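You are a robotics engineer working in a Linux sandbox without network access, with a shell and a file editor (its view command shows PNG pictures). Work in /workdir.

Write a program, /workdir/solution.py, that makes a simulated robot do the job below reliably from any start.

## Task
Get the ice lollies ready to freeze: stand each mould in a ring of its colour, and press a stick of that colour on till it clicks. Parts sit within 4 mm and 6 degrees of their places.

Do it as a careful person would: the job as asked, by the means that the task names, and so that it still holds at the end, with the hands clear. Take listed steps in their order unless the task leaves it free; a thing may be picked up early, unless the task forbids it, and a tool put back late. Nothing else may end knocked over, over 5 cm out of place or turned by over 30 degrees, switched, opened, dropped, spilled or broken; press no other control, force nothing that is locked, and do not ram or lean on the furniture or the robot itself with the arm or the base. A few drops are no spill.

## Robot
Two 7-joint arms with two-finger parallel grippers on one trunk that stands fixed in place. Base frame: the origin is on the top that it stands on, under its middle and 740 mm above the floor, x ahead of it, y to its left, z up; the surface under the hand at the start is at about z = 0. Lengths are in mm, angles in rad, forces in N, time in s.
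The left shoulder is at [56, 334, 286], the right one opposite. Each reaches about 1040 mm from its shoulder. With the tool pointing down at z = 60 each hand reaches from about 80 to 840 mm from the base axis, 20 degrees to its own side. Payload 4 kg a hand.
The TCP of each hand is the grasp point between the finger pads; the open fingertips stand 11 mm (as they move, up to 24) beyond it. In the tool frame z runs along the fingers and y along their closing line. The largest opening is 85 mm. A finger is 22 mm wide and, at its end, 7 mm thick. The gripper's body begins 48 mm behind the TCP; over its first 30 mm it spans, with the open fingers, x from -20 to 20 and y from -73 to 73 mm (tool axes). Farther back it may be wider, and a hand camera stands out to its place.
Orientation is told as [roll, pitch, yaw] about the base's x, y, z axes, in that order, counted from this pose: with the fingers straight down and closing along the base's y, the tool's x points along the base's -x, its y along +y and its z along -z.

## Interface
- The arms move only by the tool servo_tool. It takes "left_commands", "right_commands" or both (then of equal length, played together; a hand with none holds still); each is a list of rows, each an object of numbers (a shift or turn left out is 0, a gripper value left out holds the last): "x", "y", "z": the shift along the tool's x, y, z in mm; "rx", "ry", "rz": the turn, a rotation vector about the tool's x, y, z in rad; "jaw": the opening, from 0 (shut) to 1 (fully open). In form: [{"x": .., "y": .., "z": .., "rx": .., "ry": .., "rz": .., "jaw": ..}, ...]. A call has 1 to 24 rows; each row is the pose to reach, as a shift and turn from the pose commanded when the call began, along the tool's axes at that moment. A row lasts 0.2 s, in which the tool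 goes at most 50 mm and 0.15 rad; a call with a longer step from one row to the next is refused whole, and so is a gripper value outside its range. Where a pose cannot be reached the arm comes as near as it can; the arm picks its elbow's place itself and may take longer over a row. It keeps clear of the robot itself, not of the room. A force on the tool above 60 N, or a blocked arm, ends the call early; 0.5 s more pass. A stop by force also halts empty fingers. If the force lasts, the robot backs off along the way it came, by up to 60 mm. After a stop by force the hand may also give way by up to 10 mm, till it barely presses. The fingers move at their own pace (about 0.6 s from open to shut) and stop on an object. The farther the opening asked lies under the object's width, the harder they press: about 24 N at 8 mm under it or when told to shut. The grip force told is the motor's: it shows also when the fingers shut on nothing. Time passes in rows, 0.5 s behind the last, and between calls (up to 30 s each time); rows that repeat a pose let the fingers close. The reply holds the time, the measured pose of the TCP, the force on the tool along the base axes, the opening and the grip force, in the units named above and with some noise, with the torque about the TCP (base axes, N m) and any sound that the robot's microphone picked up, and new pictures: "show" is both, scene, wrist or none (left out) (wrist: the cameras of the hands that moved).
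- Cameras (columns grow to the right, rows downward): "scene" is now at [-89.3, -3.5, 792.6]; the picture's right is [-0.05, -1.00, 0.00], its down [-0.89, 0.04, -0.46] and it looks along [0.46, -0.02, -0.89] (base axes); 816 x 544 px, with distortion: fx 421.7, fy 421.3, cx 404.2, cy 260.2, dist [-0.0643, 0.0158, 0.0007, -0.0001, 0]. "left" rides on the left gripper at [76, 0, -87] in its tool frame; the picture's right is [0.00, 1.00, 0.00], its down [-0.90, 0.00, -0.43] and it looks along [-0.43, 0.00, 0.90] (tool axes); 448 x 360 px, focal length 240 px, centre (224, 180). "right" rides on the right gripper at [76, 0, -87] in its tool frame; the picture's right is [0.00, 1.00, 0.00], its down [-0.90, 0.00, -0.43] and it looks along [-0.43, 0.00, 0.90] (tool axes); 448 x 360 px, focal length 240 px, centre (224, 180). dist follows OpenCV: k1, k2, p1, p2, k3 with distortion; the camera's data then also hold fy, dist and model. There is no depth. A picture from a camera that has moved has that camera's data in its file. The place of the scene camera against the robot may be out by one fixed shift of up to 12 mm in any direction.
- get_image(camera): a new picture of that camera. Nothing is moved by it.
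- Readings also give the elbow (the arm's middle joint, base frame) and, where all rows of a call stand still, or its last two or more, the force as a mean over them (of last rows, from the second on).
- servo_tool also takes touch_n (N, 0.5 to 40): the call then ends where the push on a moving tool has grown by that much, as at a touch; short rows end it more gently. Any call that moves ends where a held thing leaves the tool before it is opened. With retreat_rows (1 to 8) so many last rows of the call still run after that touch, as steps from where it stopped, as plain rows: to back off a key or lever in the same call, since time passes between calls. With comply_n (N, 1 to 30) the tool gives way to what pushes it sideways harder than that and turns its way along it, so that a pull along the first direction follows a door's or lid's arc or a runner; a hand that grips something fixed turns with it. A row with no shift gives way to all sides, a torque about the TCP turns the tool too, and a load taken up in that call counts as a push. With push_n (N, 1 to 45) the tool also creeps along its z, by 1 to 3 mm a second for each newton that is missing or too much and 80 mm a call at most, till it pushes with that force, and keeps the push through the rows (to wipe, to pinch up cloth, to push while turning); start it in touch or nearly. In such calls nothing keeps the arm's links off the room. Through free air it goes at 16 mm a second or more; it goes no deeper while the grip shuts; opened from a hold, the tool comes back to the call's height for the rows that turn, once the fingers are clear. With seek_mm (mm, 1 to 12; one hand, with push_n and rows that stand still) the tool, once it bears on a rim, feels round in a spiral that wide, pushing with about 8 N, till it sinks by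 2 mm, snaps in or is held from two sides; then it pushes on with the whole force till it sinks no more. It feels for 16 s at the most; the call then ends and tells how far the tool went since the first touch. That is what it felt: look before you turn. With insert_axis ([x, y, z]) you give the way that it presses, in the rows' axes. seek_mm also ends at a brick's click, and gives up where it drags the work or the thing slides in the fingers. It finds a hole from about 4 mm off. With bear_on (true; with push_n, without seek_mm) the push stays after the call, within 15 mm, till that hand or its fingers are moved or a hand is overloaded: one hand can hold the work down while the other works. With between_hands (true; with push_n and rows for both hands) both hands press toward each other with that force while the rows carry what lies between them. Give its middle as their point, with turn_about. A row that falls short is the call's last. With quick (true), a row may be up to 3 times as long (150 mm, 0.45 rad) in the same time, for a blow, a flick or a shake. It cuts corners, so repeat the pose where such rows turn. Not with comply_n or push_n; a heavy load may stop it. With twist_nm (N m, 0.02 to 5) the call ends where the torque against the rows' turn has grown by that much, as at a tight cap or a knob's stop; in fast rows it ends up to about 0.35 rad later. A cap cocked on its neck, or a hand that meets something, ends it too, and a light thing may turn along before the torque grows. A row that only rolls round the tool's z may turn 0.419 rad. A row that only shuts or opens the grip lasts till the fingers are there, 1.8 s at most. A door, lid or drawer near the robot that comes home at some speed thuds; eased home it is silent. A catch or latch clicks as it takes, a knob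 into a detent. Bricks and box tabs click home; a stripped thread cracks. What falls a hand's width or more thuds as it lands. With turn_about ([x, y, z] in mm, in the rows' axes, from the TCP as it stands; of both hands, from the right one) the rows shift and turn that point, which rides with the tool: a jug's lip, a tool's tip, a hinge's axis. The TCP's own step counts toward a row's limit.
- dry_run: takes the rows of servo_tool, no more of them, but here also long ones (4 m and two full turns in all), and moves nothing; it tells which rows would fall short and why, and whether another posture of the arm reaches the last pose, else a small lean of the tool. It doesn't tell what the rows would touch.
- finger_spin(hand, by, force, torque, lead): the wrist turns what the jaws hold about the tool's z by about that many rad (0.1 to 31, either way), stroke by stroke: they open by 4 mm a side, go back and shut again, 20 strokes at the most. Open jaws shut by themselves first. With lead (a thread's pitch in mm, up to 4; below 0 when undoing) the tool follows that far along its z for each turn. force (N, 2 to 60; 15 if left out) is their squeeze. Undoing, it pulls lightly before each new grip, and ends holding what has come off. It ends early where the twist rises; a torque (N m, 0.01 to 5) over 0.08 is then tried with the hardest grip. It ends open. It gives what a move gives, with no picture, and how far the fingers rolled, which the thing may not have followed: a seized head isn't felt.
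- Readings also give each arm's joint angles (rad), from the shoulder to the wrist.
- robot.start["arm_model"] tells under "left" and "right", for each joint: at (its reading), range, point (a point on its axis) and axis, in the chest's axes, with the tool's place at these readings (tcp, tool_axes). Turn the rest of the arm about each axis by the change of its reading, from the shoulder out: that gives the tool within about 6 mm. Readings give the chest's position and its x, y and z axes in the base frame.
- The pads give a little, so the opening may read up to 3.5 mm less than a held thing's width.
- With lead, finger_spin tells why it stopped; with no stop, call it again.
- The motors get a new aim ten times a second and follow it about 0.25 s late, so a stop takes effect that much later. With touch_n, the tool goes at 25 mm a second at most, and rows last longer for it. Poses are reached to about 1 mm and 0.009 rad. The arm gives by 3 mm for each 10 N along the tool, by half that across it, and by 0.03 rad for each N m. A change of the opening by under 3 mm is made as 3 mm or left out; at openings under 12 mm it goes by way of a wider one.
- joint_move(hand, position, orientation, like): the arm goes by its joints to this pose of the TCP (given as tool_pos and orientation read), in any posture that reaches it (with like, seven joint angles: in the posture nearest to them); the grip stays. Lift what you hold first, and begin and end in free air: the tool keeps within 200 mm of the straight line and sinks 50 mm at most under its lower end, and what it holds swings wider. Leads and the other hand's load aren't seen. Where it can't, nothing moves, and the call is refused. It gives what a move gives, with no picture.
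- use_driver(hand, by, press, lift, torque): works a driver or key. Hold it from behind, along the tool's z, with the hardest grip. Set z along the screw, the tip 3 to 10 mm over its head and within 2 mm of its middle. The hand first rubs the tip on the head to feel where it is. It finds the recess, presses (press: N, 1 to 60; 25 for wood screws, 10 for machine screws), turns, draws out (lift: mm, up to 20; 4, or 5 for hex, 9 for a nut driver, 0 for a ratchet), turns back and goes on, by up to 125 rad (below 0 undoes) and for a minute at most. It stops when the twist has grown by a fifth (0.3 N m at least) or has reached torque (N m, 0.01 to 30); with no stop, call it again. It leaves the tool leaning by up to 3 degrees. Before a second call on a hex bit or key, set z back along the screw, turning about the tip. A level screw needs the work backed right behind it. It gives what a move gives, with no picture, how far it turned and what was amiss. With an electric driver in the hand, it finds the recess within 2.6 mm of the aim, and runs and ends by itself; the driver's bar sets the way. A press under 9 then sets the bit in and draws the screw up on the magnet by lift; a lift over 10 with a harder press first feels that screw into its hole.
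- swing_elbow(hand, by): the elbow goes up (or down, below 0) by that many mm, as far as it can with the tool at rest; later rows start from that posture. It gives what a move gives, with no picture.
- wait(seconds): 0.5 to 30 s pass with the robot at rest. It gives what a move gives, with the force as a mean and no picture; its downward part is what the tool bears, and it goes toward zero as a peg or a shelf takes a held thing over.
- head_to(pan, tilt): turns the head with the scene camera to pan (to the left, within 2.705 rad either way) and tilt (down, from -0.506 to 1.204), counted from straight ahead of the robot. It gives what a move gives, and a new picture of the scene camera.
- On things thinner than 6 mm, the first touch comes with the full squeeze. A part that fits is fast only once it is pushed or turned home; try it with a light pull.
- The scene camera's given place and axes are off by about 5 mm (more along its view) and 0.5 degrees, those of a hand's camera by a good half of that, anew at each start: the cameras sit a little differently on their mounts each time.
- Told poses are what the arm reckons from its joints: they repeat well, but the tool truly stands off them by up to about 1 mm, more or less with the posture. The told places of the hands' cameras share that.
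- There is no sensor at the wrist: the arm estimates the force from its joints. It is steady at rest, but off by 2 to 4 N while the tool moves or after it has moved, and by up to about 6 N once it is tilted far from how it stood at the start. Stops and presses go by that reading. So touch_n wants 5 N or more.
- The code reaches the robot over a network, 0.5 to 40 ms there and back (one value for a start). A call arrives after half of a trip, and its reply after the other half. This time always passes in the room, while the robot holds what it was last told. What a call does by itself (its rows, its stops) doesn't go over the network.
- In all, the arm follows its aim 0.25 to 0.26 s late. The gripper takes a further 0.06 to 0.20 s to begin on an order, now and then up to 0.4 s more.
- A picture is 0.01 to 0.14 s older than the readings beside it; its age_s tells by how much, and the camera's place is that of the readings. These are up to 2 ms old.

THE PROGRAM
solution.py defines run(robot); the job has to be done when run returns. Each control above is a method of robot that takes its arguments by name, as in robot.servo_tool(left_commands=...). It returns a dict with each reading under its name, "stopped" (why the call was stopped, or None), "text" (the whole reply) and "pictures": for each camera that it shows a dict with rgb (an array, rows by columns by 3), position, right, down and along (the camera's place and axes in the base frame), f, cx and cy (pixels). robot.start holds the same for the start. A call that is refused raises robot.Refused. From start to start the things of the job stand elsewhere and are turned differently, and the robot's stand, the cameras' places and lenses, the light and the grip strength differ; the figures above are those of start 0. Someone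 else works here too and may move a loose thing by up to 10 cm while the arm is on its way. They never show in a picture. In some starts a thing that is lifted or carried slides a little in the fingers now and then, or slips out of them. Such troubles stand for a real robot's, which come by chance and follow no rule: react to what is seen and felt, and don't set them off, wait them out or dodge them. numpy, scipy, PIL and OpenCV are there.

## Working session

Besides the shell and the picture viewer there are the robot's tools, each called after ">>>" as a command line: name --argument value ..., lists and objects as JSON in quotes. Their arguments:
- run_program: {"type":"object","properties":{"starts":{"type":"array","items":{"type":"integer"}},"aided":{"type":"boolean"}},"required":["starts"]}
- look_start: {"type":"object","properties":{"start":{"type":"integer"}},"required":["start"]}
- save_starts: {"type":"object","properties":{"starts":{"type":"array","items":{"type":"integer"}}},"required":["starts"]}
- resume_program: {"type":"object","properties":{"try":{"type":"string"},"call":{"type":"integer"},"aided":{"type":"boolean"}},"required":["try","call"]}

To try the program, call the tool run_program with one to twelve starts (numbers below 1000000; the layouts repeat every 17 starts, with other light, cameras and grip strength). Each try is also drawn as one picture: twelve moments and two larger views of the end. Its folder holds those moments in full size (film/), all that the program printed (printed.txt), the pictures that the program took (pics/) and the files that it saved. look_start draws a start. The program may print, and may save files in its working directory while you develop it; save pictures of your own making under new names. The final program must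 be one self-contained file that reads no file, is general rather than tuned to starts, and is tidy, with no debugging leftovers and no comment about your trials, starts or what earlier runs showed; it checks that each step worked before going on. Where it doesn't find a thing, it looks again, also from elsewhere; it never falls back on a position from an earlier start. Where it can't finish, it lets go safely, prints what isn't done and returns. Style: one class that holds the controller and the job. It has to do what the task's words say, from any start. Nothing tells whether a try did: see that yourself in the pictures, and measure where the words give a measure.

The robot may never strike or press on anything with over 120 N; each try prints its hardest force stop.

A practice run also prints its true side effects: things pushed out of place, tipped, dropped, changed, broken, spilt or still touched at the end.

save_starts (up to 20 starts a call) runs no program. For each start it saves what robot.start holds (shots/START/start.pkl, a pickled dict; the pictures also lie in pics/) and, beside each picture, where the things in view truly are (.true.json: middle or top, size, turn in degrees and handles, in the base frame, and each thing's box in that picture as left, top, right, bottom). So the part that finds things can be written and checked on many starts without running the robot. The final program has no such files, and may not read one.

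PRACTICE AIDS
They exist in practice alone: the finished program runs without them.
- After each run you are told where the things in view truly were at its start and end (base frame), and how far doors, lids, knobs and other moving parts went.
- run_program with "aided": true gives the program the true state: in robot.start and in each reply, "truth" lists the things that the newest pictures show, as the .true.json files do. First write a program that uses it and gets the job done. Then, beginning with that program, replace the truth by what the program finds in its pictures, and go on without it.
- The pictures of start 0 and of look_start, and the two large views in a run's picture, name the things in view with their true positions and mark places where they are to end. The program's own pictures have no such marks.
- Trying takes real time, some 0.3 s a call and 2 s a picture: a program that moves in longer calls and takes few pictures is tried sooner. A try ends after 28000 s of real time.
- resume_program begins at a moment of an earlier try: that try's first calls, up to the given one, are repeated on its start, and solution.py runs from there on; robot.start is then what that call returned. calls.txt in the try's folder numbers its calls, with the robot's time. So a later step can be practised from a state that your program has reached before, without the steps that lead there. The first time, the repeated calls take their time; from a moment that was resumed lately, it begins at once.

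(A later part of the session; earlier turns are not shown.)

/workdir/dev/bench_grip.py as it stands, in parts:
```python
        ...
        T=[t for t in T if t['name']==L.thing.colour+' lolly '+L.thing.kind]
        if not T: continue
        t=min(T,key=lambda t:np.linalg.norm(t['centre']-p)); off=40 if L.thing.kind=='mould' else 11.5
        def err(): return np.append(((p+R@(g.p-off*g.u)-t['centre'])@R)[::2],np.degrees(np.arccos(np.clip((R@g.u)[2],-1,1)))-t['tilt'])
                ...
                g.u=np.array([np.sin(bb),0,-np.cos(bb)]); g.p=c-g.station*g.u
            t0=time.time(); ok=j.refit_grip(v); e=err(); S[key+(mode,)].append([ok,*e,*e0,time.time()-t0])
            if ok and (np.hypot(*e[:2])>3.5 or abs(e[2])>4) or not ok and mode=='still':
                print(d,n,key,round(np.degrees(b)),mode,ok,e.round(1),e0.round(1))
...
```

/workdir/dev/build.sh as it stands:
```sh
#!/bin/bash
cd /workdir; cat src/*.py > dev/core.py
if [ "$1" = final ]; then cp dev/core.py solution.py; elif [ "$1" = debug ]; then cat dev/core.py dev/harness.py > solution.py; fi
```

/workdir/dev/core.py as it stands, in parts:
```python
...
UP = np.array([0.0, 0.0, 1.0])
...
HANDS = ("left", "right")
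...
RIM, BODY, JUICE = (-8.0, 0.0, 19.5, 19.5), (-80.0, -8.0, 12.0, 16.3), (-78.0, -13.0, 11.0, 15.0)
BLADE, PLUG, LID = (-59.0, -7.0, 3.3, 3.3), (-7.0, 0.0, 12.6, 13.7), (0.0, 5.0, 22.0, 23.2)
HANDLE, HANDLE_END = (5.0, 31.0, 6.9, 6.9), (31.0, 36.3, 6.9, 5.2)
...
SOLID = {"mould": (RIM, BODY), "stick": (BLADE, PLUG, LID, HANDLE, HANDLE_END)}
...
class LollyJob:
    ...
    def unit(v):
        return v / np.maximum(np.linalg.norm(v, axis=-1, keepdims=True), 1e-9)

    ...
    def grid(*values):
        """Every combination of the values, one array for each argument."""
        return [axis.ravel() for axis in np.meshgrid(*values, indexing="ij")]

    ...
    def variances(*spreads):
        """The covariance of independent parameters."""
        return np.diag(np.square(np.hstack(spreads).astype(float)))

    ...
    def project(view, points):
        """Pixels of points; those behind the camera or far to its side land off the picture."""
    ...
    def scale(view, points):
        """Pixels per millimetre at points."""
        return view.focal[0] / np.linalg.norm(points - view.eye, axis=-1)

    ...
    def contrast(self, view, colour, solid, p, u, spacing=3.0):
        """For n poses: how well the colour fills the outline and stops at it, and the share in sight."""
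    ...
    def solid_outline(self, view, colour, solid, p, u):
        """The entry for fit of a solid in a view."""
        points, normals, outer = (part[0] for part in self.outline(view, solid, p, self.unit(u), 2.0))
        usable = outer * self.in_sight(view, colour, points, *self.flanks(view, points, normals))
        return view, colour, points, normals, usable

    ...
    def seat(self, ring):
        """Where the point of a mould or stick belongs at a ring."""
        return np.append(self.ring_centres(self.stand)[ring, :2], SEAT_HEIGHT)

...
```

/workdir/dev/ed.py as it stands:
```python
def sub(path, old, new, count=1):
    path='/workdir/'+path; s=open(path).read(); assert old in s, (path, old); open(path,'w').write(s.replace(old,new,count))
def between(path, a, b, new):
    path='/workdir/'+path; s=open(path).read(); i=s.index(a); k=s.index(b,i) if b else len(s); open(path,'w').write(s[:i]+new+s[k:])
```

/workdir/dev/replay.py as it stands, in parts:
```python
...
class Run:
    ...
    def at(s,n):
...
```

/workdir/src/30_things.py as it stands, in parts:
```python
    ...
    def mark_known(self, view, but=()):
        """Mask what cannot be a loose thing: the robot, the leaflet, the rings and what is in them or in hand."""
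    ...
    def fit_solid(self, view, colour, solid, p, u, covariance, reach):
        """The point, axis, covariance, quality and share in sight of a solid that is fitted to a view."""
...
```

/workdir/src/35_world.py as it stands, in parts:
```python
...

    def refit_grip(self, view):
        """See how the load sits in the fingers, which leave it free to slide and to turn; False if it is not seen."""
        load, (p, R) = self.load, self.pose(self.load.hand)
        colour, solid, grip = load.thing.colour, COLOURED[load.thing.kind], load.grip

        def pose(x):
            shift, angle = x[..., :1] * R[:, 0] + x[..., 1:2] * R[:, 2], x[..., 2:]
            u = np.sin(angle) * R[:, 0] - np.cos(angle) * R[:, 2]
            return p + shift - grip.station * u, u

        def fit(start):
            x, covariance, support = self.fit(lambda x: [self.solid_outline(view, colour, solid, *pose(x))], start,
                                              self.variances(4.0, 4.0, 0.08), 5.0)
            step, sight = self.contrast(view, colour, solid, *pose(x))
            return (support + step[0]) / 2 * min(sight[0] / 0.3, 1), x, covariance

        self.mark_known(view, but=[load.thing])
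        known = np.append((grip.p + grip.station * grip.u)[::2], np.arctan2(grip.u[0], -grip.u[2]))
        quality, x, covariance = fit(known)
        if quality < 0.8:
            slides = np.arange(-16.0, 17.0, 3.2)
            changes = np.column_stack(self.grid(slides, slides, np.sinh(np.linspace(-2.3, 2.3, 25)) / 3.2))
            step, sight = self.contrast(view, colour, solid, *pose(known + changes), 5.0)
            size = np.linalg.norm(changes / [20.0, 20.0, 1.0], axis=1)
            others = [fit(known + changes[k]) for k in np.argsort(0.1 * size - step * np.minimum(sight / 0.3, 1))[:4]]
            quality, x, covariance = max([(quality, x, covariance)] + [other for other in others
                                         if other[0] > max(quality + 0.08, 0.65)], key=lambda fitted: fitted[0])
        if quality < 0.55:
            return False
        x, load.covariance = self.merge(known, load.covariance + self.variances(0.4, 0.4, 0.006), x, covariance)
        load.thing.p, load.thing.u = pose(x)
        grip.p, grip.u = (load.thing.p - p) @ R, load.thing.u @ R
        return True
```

View /tmp/m.png

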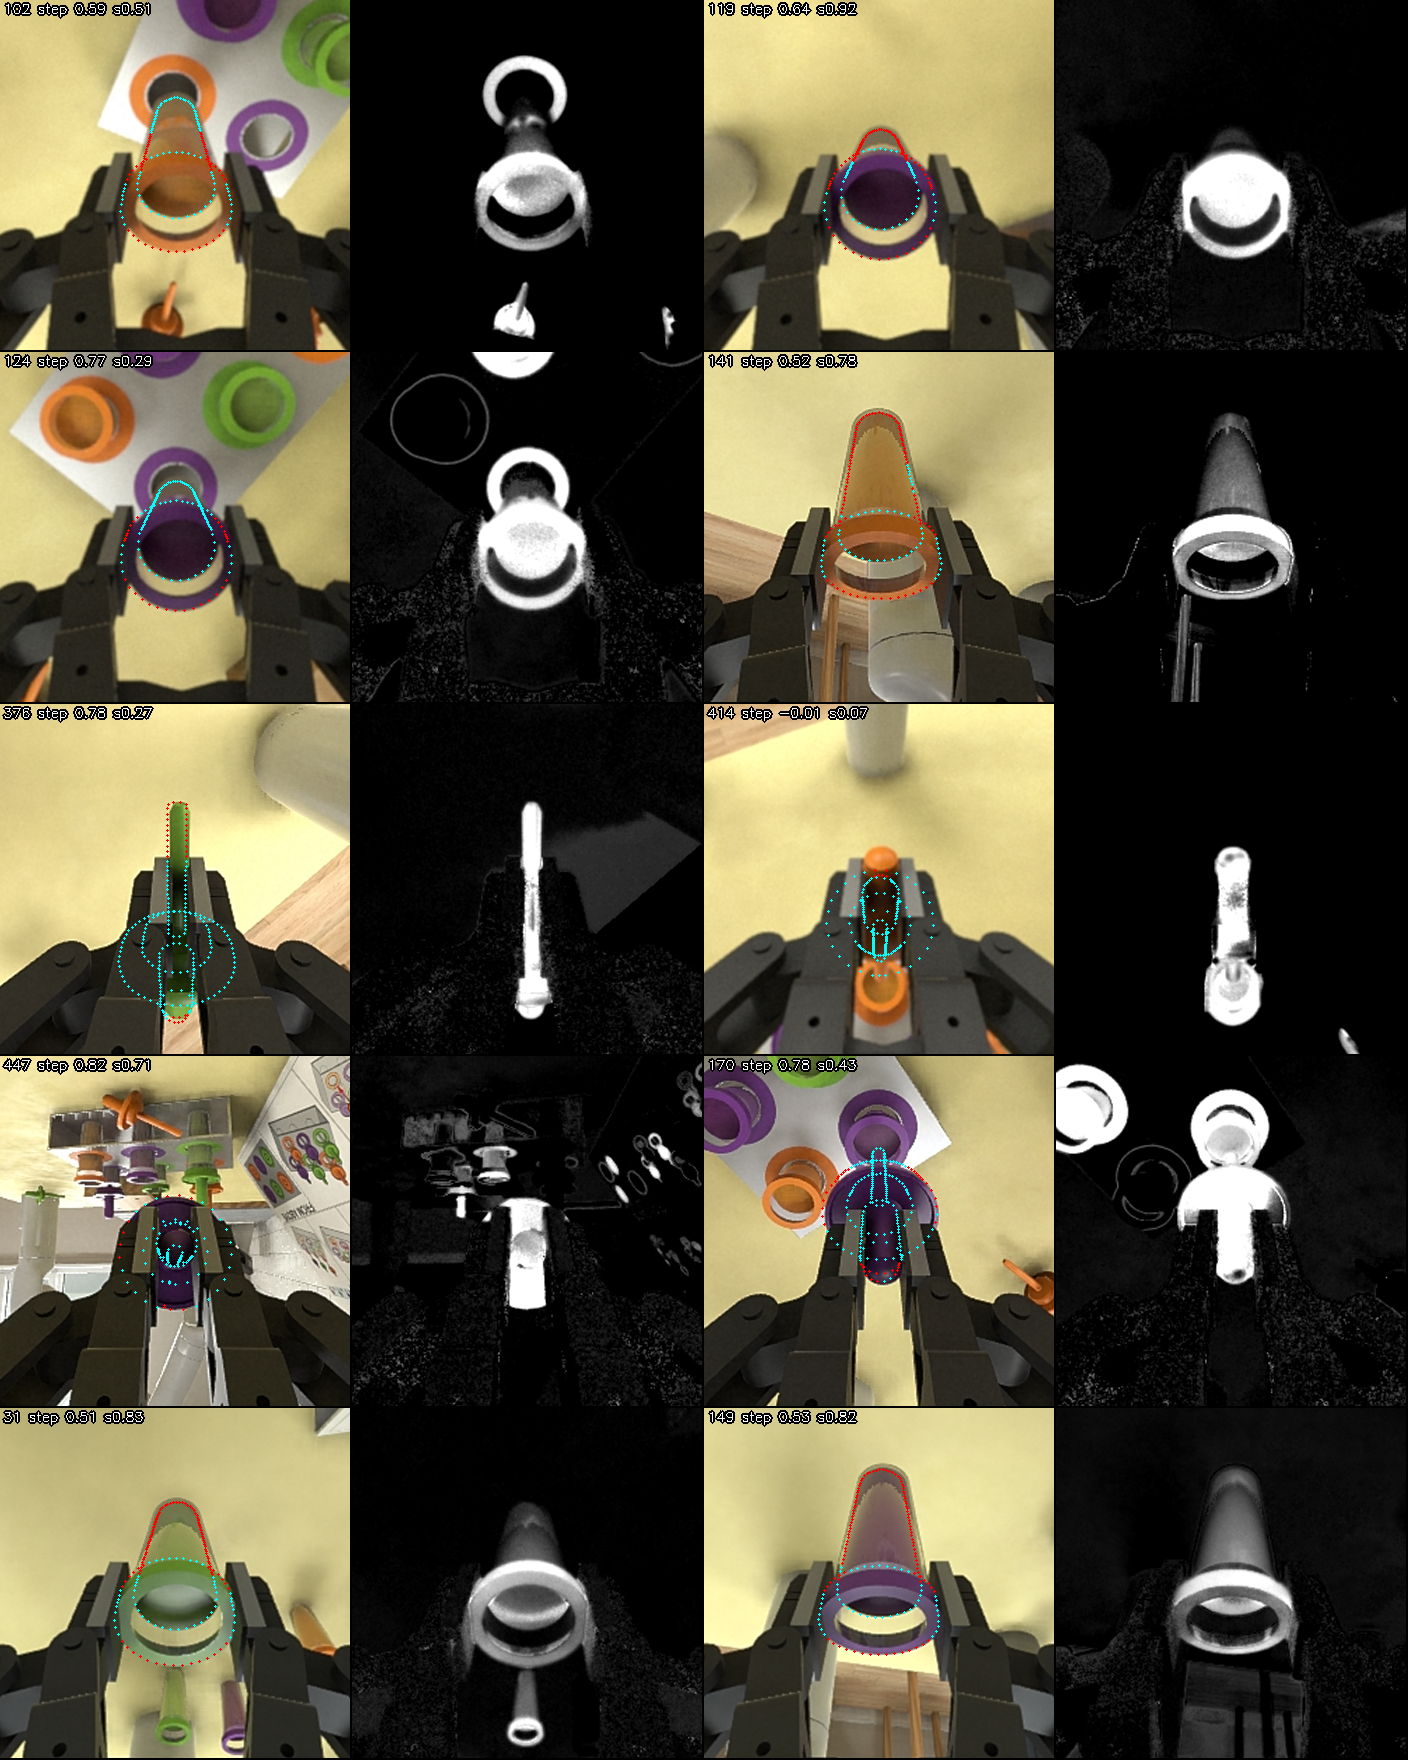

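```bash
cd /workdir; python3 - <<'E'
import sys; sys.path.insert(0,'/workdir/dev')
from ed import *
between('src/35_world.py','    def refit_grip',None,'''    def refit_grip(self, view):
        """See how a stick sits in the fingers, which leave it free to slide and to turn between them."""
        load, (p, R) = self.load, self.pose(self.load.hand)
        colour, solid, grip = load.thing.colour, SOLID["stick"], load.grip

        def pose(x):
            u = np.sin(x[..., 2:]) * R[:, 0] - np.cos(x[..., 2:]) * R[:, 2]
            return p + x[..., :1] * R[:, 0] + x[..., 1:2] * R[:, 2] - grip.station * u, u

        def fit(start, covariance):
            x, covariance, support = self.fit(lambda x: [self.solid_outline(view, colour, solid, *pose(x))],
                                              start, covariance, 4.0)
            step, sight = self.contrast(view, colour, solid, *pose(x))
            return SimpleNamespace(x=x, covariance=covariance, quality=(support + step[0]) / 2, sight=sight[0])

        self.mark_known(view, but=[load.thing])
        known = np.append((grip.p + grip.station * grip.u)[::2], np.arctan2(grip.u[0], -grip.u[2]))
        best = fit(known, load.covariance + self.variances(0.4, 0.4, 0.006))
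        if best.quality < 0.8:
            slides = np.arange(-18.0, 19.0, 3.0)
            changes = np.column_stack(self.grid(slides, slides, np.linspace(-0.6, 0.6, 21)))
            step, sight = self.contrast(view, colour, solid, *pose(known + changes), 5.0)
            size = np.linalg.norm(changes / [20.0, 20.0, 0.6], axis=1)
            others = [fit(known + changes[k], self.variances(5.0, 5.0, 0.1))
                      for k in np.argsort(0.1 * size - step * np.minimum(sight / 0.6, 1))[:4]]
            others = [other for other in others if other.sight > 0.55 and other.quality > max(best.quality + 0.08, 0.8)]
            best = max(others, key=lambda other: other.quality, default=best)
        if best.quality > 0.65 and best.sight > 0.35:
            load.covariance, (load.thing.p, load.thing.u) = best.covariance, pose(best.x)
            grip.p, grip.u = (load.thing.p - p) @ R, load.thing.u @ R
''')
s=open('dev/bench_grip.py').read()
s=s.replace("        if not T: continue\n","        if not T or g.part=='rim': continue\n").replace("ok=j.refit_grip(v);","gp=g.p.copy(); j.refit_grip(v); ok=np.abs(g.p-gp).max()>1e-9; j.refit_grip(v) if ok else 0;")
s=s.replace(" or not ok and mode=='still':",":")
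open('dev/bench_grip.py','w').write(s)
E
dev/build.sh; python3 dev/bench_grip.py 009_start1 009_start2 009_start3 009_start4 | tail -70
```

```text
009_start3 287 ('handle', 1) 60 slid True [11.3  3.5 44.9] [0.7 0.9 3.4]
009_start3 287 ('handle', 1) 60 turned True [ 5.9  8.4 37.6] [0.7 0.9 3.4]
009_start3 333 ('handle', 0) 0 slid True [ 1.7 -3.2  1.4] [ 0.6 -0.5  0.2]
009_start3 338 ('handle', 0) 0 slid True [ -4.7 -13.   34.1] [ 1.  -1.2  0.3]
009_start3 338 ('handle', 0) 0 turned True [-9.1 -3.5 32.7] [ 1.  -1.2  0.3]
009_start3 361 ('handle', -1) -45 slid True [ 0.1  3.8 -2.2] [ 0.7 -1.3 -3.9]
009_start3 415 ('handle', -1) -45 slid True [-1.8  5.  -1.6] [-1.  -1.7 -3.5]
009_start3 438 ('blade', -1) -85 turned True [-7.9 -8.7 50.3] [-0.2  0.7 -2.4]
009_start3 533 ('handle', -1) -45 turned True [ -3.5   5.  -10.3] [ 1.6 -1.   2. ]
009_start3 540 ('handle', -1) -45 slid True [ 1.8 -3.5  0.2] [ 1.9 -1.2  2.1]
009_start3 559 ('handle', -1) -45 slid True [-1.8  4.  -1.3] [-0.8 -1.2 -2.7]
009_start3 576 ('blade', -1) -110 slid True [-2.7 -7.2 27.3] [ 1.   0.1 -2.5]
009_start4 170 ('handle', 0) 0 slid True [ 0.1 -3.6  1.2] [-1.5 -1.3  0.3]
009_start4 223 ('handle', -1) -60 slid True [-0.2  3.6  0.3] [ 0.5  0.7 -0.7]
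009_start4 260 ('handle', -1) -60 slid True [-1.8  5.2  0.4] [-1.8 -1.6  0. ]
009_start4 276 ('handle', -1) -30 slid True [-2.3  3.5  2.2] [-0.5 -1.   2.6]
009_start4 277 ('handle', -1) -30 slid True [-0.7  3.7  2.3] [-0.5 -1.   2.6]
009_start4 277 ('handle', -1) -30 turned True [-2.   2.9 -0.1] [-0.5 -1.   2.6]
009_start4 278 ('handle', -1) -30 slid True [-2.   4.9  2.6] [-0.5 -1.   2.6]
009_start4 296 ('handle', 1) 60 slid True [ 5.5 -3.6 -2.8] [-1.6  1.4 -1.6]
009_start4 315 ('handle', -1) -45 turned True [-1.7  3.9  0.6] [-0.2 -0.7  1.5]
009_start4 316 ('handle', -1) -45 slid True [-1.8  4.2  0.8] [-0.2 -0.7  1.5]
009_start4 316 ('handle', -1) -45 turned True [-1.7  3.6  0.4] [-0.2 -0.7  1.5]
009_start4 317 ('handle', -1) -45 turned True [-1.9  4.5  0.4] [-0.2 -0.7  1.5]
009_start4 318 ('handle', -1) -45 turned True [-1.6  3.8  0.2] [-0.2 -0.7  1.5]
009_start4 407 ('handle', 1) 72 slid True [-18.8  -9.4  -9.6] [-2.   1.  -2.3]
009_start4 407 ('handle', 1) 72 turned True [ -8.5 -17.5  -5.9] [-2.   1.  -2.3]
009_start4 410 ('handle', 1) 72 slid True [ 13.3   5.7 -48.1] [-1.7  1.1 -3.5]
009_start4 410 ('handle', 1) 72 turned True [  1.3   8.  -21.6] [-1.7  1.1 -3.5]
009_start4 411 ('handle', 1) 72 slid True [ 13.4   6.2 -47.9] [-1.7  1.1 -3.5]
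009_start4 411 ('handle', 1) 72 turned True [ 13.5   6.  -47.7] [-1.7  1.1 -3.5]
009_start4 414 ('handle', 1) 72 still True [ 4.4 24.2 22.2] [-1.5  1.9 -2.6]
009_start4 415 ('handle', 1) 72 still True [ 4.7 24.7 23.2] [-1.5  1.9 -2.6]
009_start4 415 ('handle', 1) 72 slid True [ 5.1 24.4 23.5] [-1.5  1.9 -2.6]
009_start4 415 ('handle', 1) 72 turned True [ 9.9 21.2 33.9] [-1.5  1.9 -2.6]
009_start4 419 ('handle', 1) 72 slid True [13.6  6.6 41.8] [-1.9  2.5 -0.6]
009_start4 419 ('handle', 1) 72 turned True [14.7  6.4 45.4] [-1.9  2.5 -0.6]
009_start4 422 ('handle', 1) 72 still True [ 8.7 17.1 44.6] [-1.6  1.7 -1. ]
009_start4 422 ('handle', 1) 72 slid True [ 7.6 18.1 43.2] [-1.6  1.7 -1. ]
009_start4 426 ('handle', 1) 72 slid True [13.4  8.2 43.2] [-1.3  2.4 -0.8]
009_start4 428 ('handle', 1) 72 slid True [-4.   5.8  0.4] [-1.5  2.9 -0.7]
009_start4 428 ('handle', 1) 72 turned True [-7.7  3.1  8.9] [-1.5  2.9 -0.7]
009_start4 431 ('handle', 1) 72 still True [ 8.6 16.9 44.7] [-1.6  1.9 -0.9]
009_start4 431 ('handle', 1) 72 slid True [ 9.1 16.5 45.5] [-1.6  1.9 -0.9]
009_start4 447 ('handle', 1) 45 still True [ 0.  -3.2  5. ] [ 0.3 -1.8  4.2]
009_start4 447 ('handle', 1) 45 slid True [ 0.3 -6.3 14.3] [ 0.3 -1.8  4.2]
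009_start4 447 ('handle', 1) 45 turned True [  9.3  -3.7 -22.7] [ 0.3 -1.8  4.2]
009_start4 448 ('handle', 1) 45 still True [ 0.1 -3.1  4.9] [ 0.3 -1.8  4.2]
009_start4 448 ('handle', 1) 45 turned True [  9.3  -3.6 -22.7] [ 0.3 -1.8  4.2]
009_start4 449 ('handle', 1) 45 still True [ 0.1 -3.1  4.9] [ 0.3 -1.8  4.2]
009_start4 449 ('handle', 1) 45 slid True [-6.2  2.2  4.3] [ 0.3 -1.8  4.2]
009_start4 449 ('handle', 1) 45 turned True [  9.4  -3.5 -22.8] [ 0.3 -1.8  4.2]
009_start4 450 ('handle', 1) 45 still True [ 0.2 -3.   4.8] [ 0.3 -1.8  4.2]
009_start4 450 ('handle', 1) 45 slid True [ 3.4 -6.2  3.3] [ 0.3 -1.8  4.2]
009_start4 450 ('handle', 1) 45 turned True [  9.4  -3.4 -22.6] [ 0.3 -1.8  4.2]
('blade', -1, 'slid') 13 seen 5 mean [ 0.  -0.9  4.7] sd [ 2.   3.3 11.4] | nominal [-0.  -0.2 -2. ] [0.5 0.2 0.2] t 0.35
('blade', -1, 'still') 13 seen 4 mean [ 0.   0.8 -0.1] sd [0.1 0.1 0.1] | nominal [-0.3 -0.3 -1.9] [0. 0. 0.] t 0.22
('blade', -1, 'turned') 13 seen 5 mean [-2.3  0.1 10.1] sd [ 3.   4.6 20.1] | nominal [-0.3 -0.1 -2. ] [0.  0.4 0.2] t 0.28
('blade', 1, 'slid') 13 seen 13 mean [ 0.7  0.  -0.2] sd [1.2 1.9 0.6] | nominal [ 0.1 -0.4 -2. ] [1.  0.3 2.4] t 0.21
('blade', 1, 'still') 13 seen 13 mean [ 0.4  0.6 -0.3] sd [0.7 0.7 0.7] | nominal [ 0.1 -0.4 -2. ] [1.  0.3 2.4] t 0.05
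('blade', 1, 'turned') 13 seen 13 mean [ 0.3  0.7 -0.2] sd [0.8 0.5 2. ] | nominal [ 0.1 -0.4 -2. ] [1.  0.3 2.4] t 0.27
('handle', -1, 'slid') 60 seen 60 mean [-0.4  1.9  0.6] sd [1.2 2.2 0.9] | nominal [ 0.  -0.5  0.7] [0.9 0.9 2.2] t 0.21
('handle', -1, 'still') 60 seen 60 mean [-0.2  0.9  0.4] sd [0.7 0.8 1.3] | nominal [ 0.  -0.5  0.7] [0.9 0.9 2.2] t 0.05
('handle', -1, 'turned') 60 seen 59 mean [-1.2  2.2 -0.1] sd [1.5 1.4 3.1] | nominal [-0.  -0.5  0.7] [0.8 0.9 2.2] t 0.29
('handle', 0, 'slid') 12 seen 12 mean [-1.9 -4.2 13.4] sd [ 3.7  4.2 17.6] | nominal [-0.3 -0.9  0.1] [0.9 0.4 0.2] t 0.25
('handle', 0, 'still') 12 seen 11 mean [-1.5 -1.3  7.4] sd [ 2.7  1.8 13.8] | nominal [-0.4 -0.8  0.1] [0.9 0.4 0.2] t 0.14
('handle', 0, 'turned') 12 seen 10 mean [-2.2 -1.4 11.3] sd [ 3.9  2.  12.8] | nominal [-0.1 -0.8  0.1] [0.9 0.4 0.3] t 0.29
('handle', 1, 'slid') 36 seen 32 mean [ 4.6  0.7 10.8] sd [ 7.   8.5 26.2] | nominal [-0.5 -0.   1.2] [1.  1.6 3.2] t 0.30
('handle', 1, 'still') 36 seen 34 mean [ 2.4  2.3 12. ] sd [ 4.3  7.7 17.2] | nominal [-0.4 -0.   1.4] [1.  1.6 3.1] t 0.26
('handle', 1, 'turned') 36 seen 30 mean [ 5.7 -2.1  5.8] sd [ 6.6  9.1 23.9] | nominal [-0.3 -0.3  1.8] [1.  1.5 3.1] t 0.34
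```

```bash
cd /workdir; cat > dev/bench_ring.py <<'E'
import sys; sys.path.insert(0,'dev')
from replay import *; import collections
S=collections.defaultdict(list); ims=[]
for d in sys.argv[1:]:
    r=Run(d)
    for n in r.views[7:]:
        j,v,T=r.at(n)
        if j.load: p,R=j.pose(j.load.hand); j.load.thing.p=p+R@j.load.grip.p; j.load.thing.u=R@j.load.grip.u
        elif max(j.state[h+'_grasp_force'] for h in HANDS)>5: continue
        if v.camera=='scene' and n%3: continue
        for ring,col in enumerate(j.ring_colours):
            s=j.seat(ring); g=1/j.scale(v,s); px=j.project(v,s)
            if v.camera!='scene' and g>1.6 or not (0<px[0]<v.shape[1] and 0<px[1]<v.shape[0]): continue
            has={k:[t for t in T if t['name'].endswith(k) and np.linalg.norm(t['centre']-(s-[0,0,o]))<8] for k,o in(('mould',40),('stick',11.5))}
            state='stick' if has['stick'] else 'mould' if has['mould'] else 'empty'
            j.mark_known(v,but=[t for t in j.things if t.ring==ring])
            m=j.fit_solid(v,col,(RIM,),s,UP,j.variances(1.5,1.5,.5,[.01]*3),4.)
            k=j.fit_solid(v,col,(RIM,LID,HANDLE,HANDLE_END),s,UP,j.variances(1.5,1.5,1.5,[.01]*3),4.)
            el=np.degrees(np.arcsin(j.unit(v.eye-s)[2]))
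            S[v.camera=='scene',state].append([m.quality,m.sight,k.quality,k.sight,el,g,n,ring,int(d[-1]),*( (m.p-has['mould'][0]['centre'])[:2] if state=='mould' else (0,0))])
pickle.dump(dict(S),open('/tmp/ring.pkl','wb'))
E
python3 dev/bench_ring.py 009_start1 009_start2 009_start3 009_start4; cat > /tmp/a.py <<'E'
import pickle,numpy as np,cv2
S=pickle.load(open('/tmp/ring.pkl','rb')); ims=[]
for scene in(False,True):
  for lo,hi in((.1,.3),(.3,.5),(.5,1.1)):
    im=np.full((330,330,3),255,np.uint8); cv2.rectangle(im,(30,0),(329,300),(0,0,0))
    for st,c in(('empty',(0,0,0)),('mould',(255,0,0)),('stick',(0,0,255))):
        for x in S.get((scene,st),[]):
            if lo<min(x[1],x[3])<=hi: cv2.circle(im,(int(30+300*x[0]),int(300-300*x[2])),3 if x[4]>25 else 1,c,1)
    cv2.putText(im,'scene %d sight %.1f-%.1f'%(scene,lo,hi),(40,320),0,.5,(0,0,0)); ims.append(im)
cv2.imwrite('/tmp/m.png',np.vstack([np.hstack(ims[:3]),np.hstack(ims[3:])]))
X=np.array(S[False,'mould']); X=X[(X[:,0]>.6)&(X[:,1]>.3)]; print(len(X),np.percentile(np.hypot(X[:,9],X[:,10]),[50,90,99]))
E
python3 /tmp/a.py
```

```text
266 [1.2126457  2.00988269 3.01447701]
```

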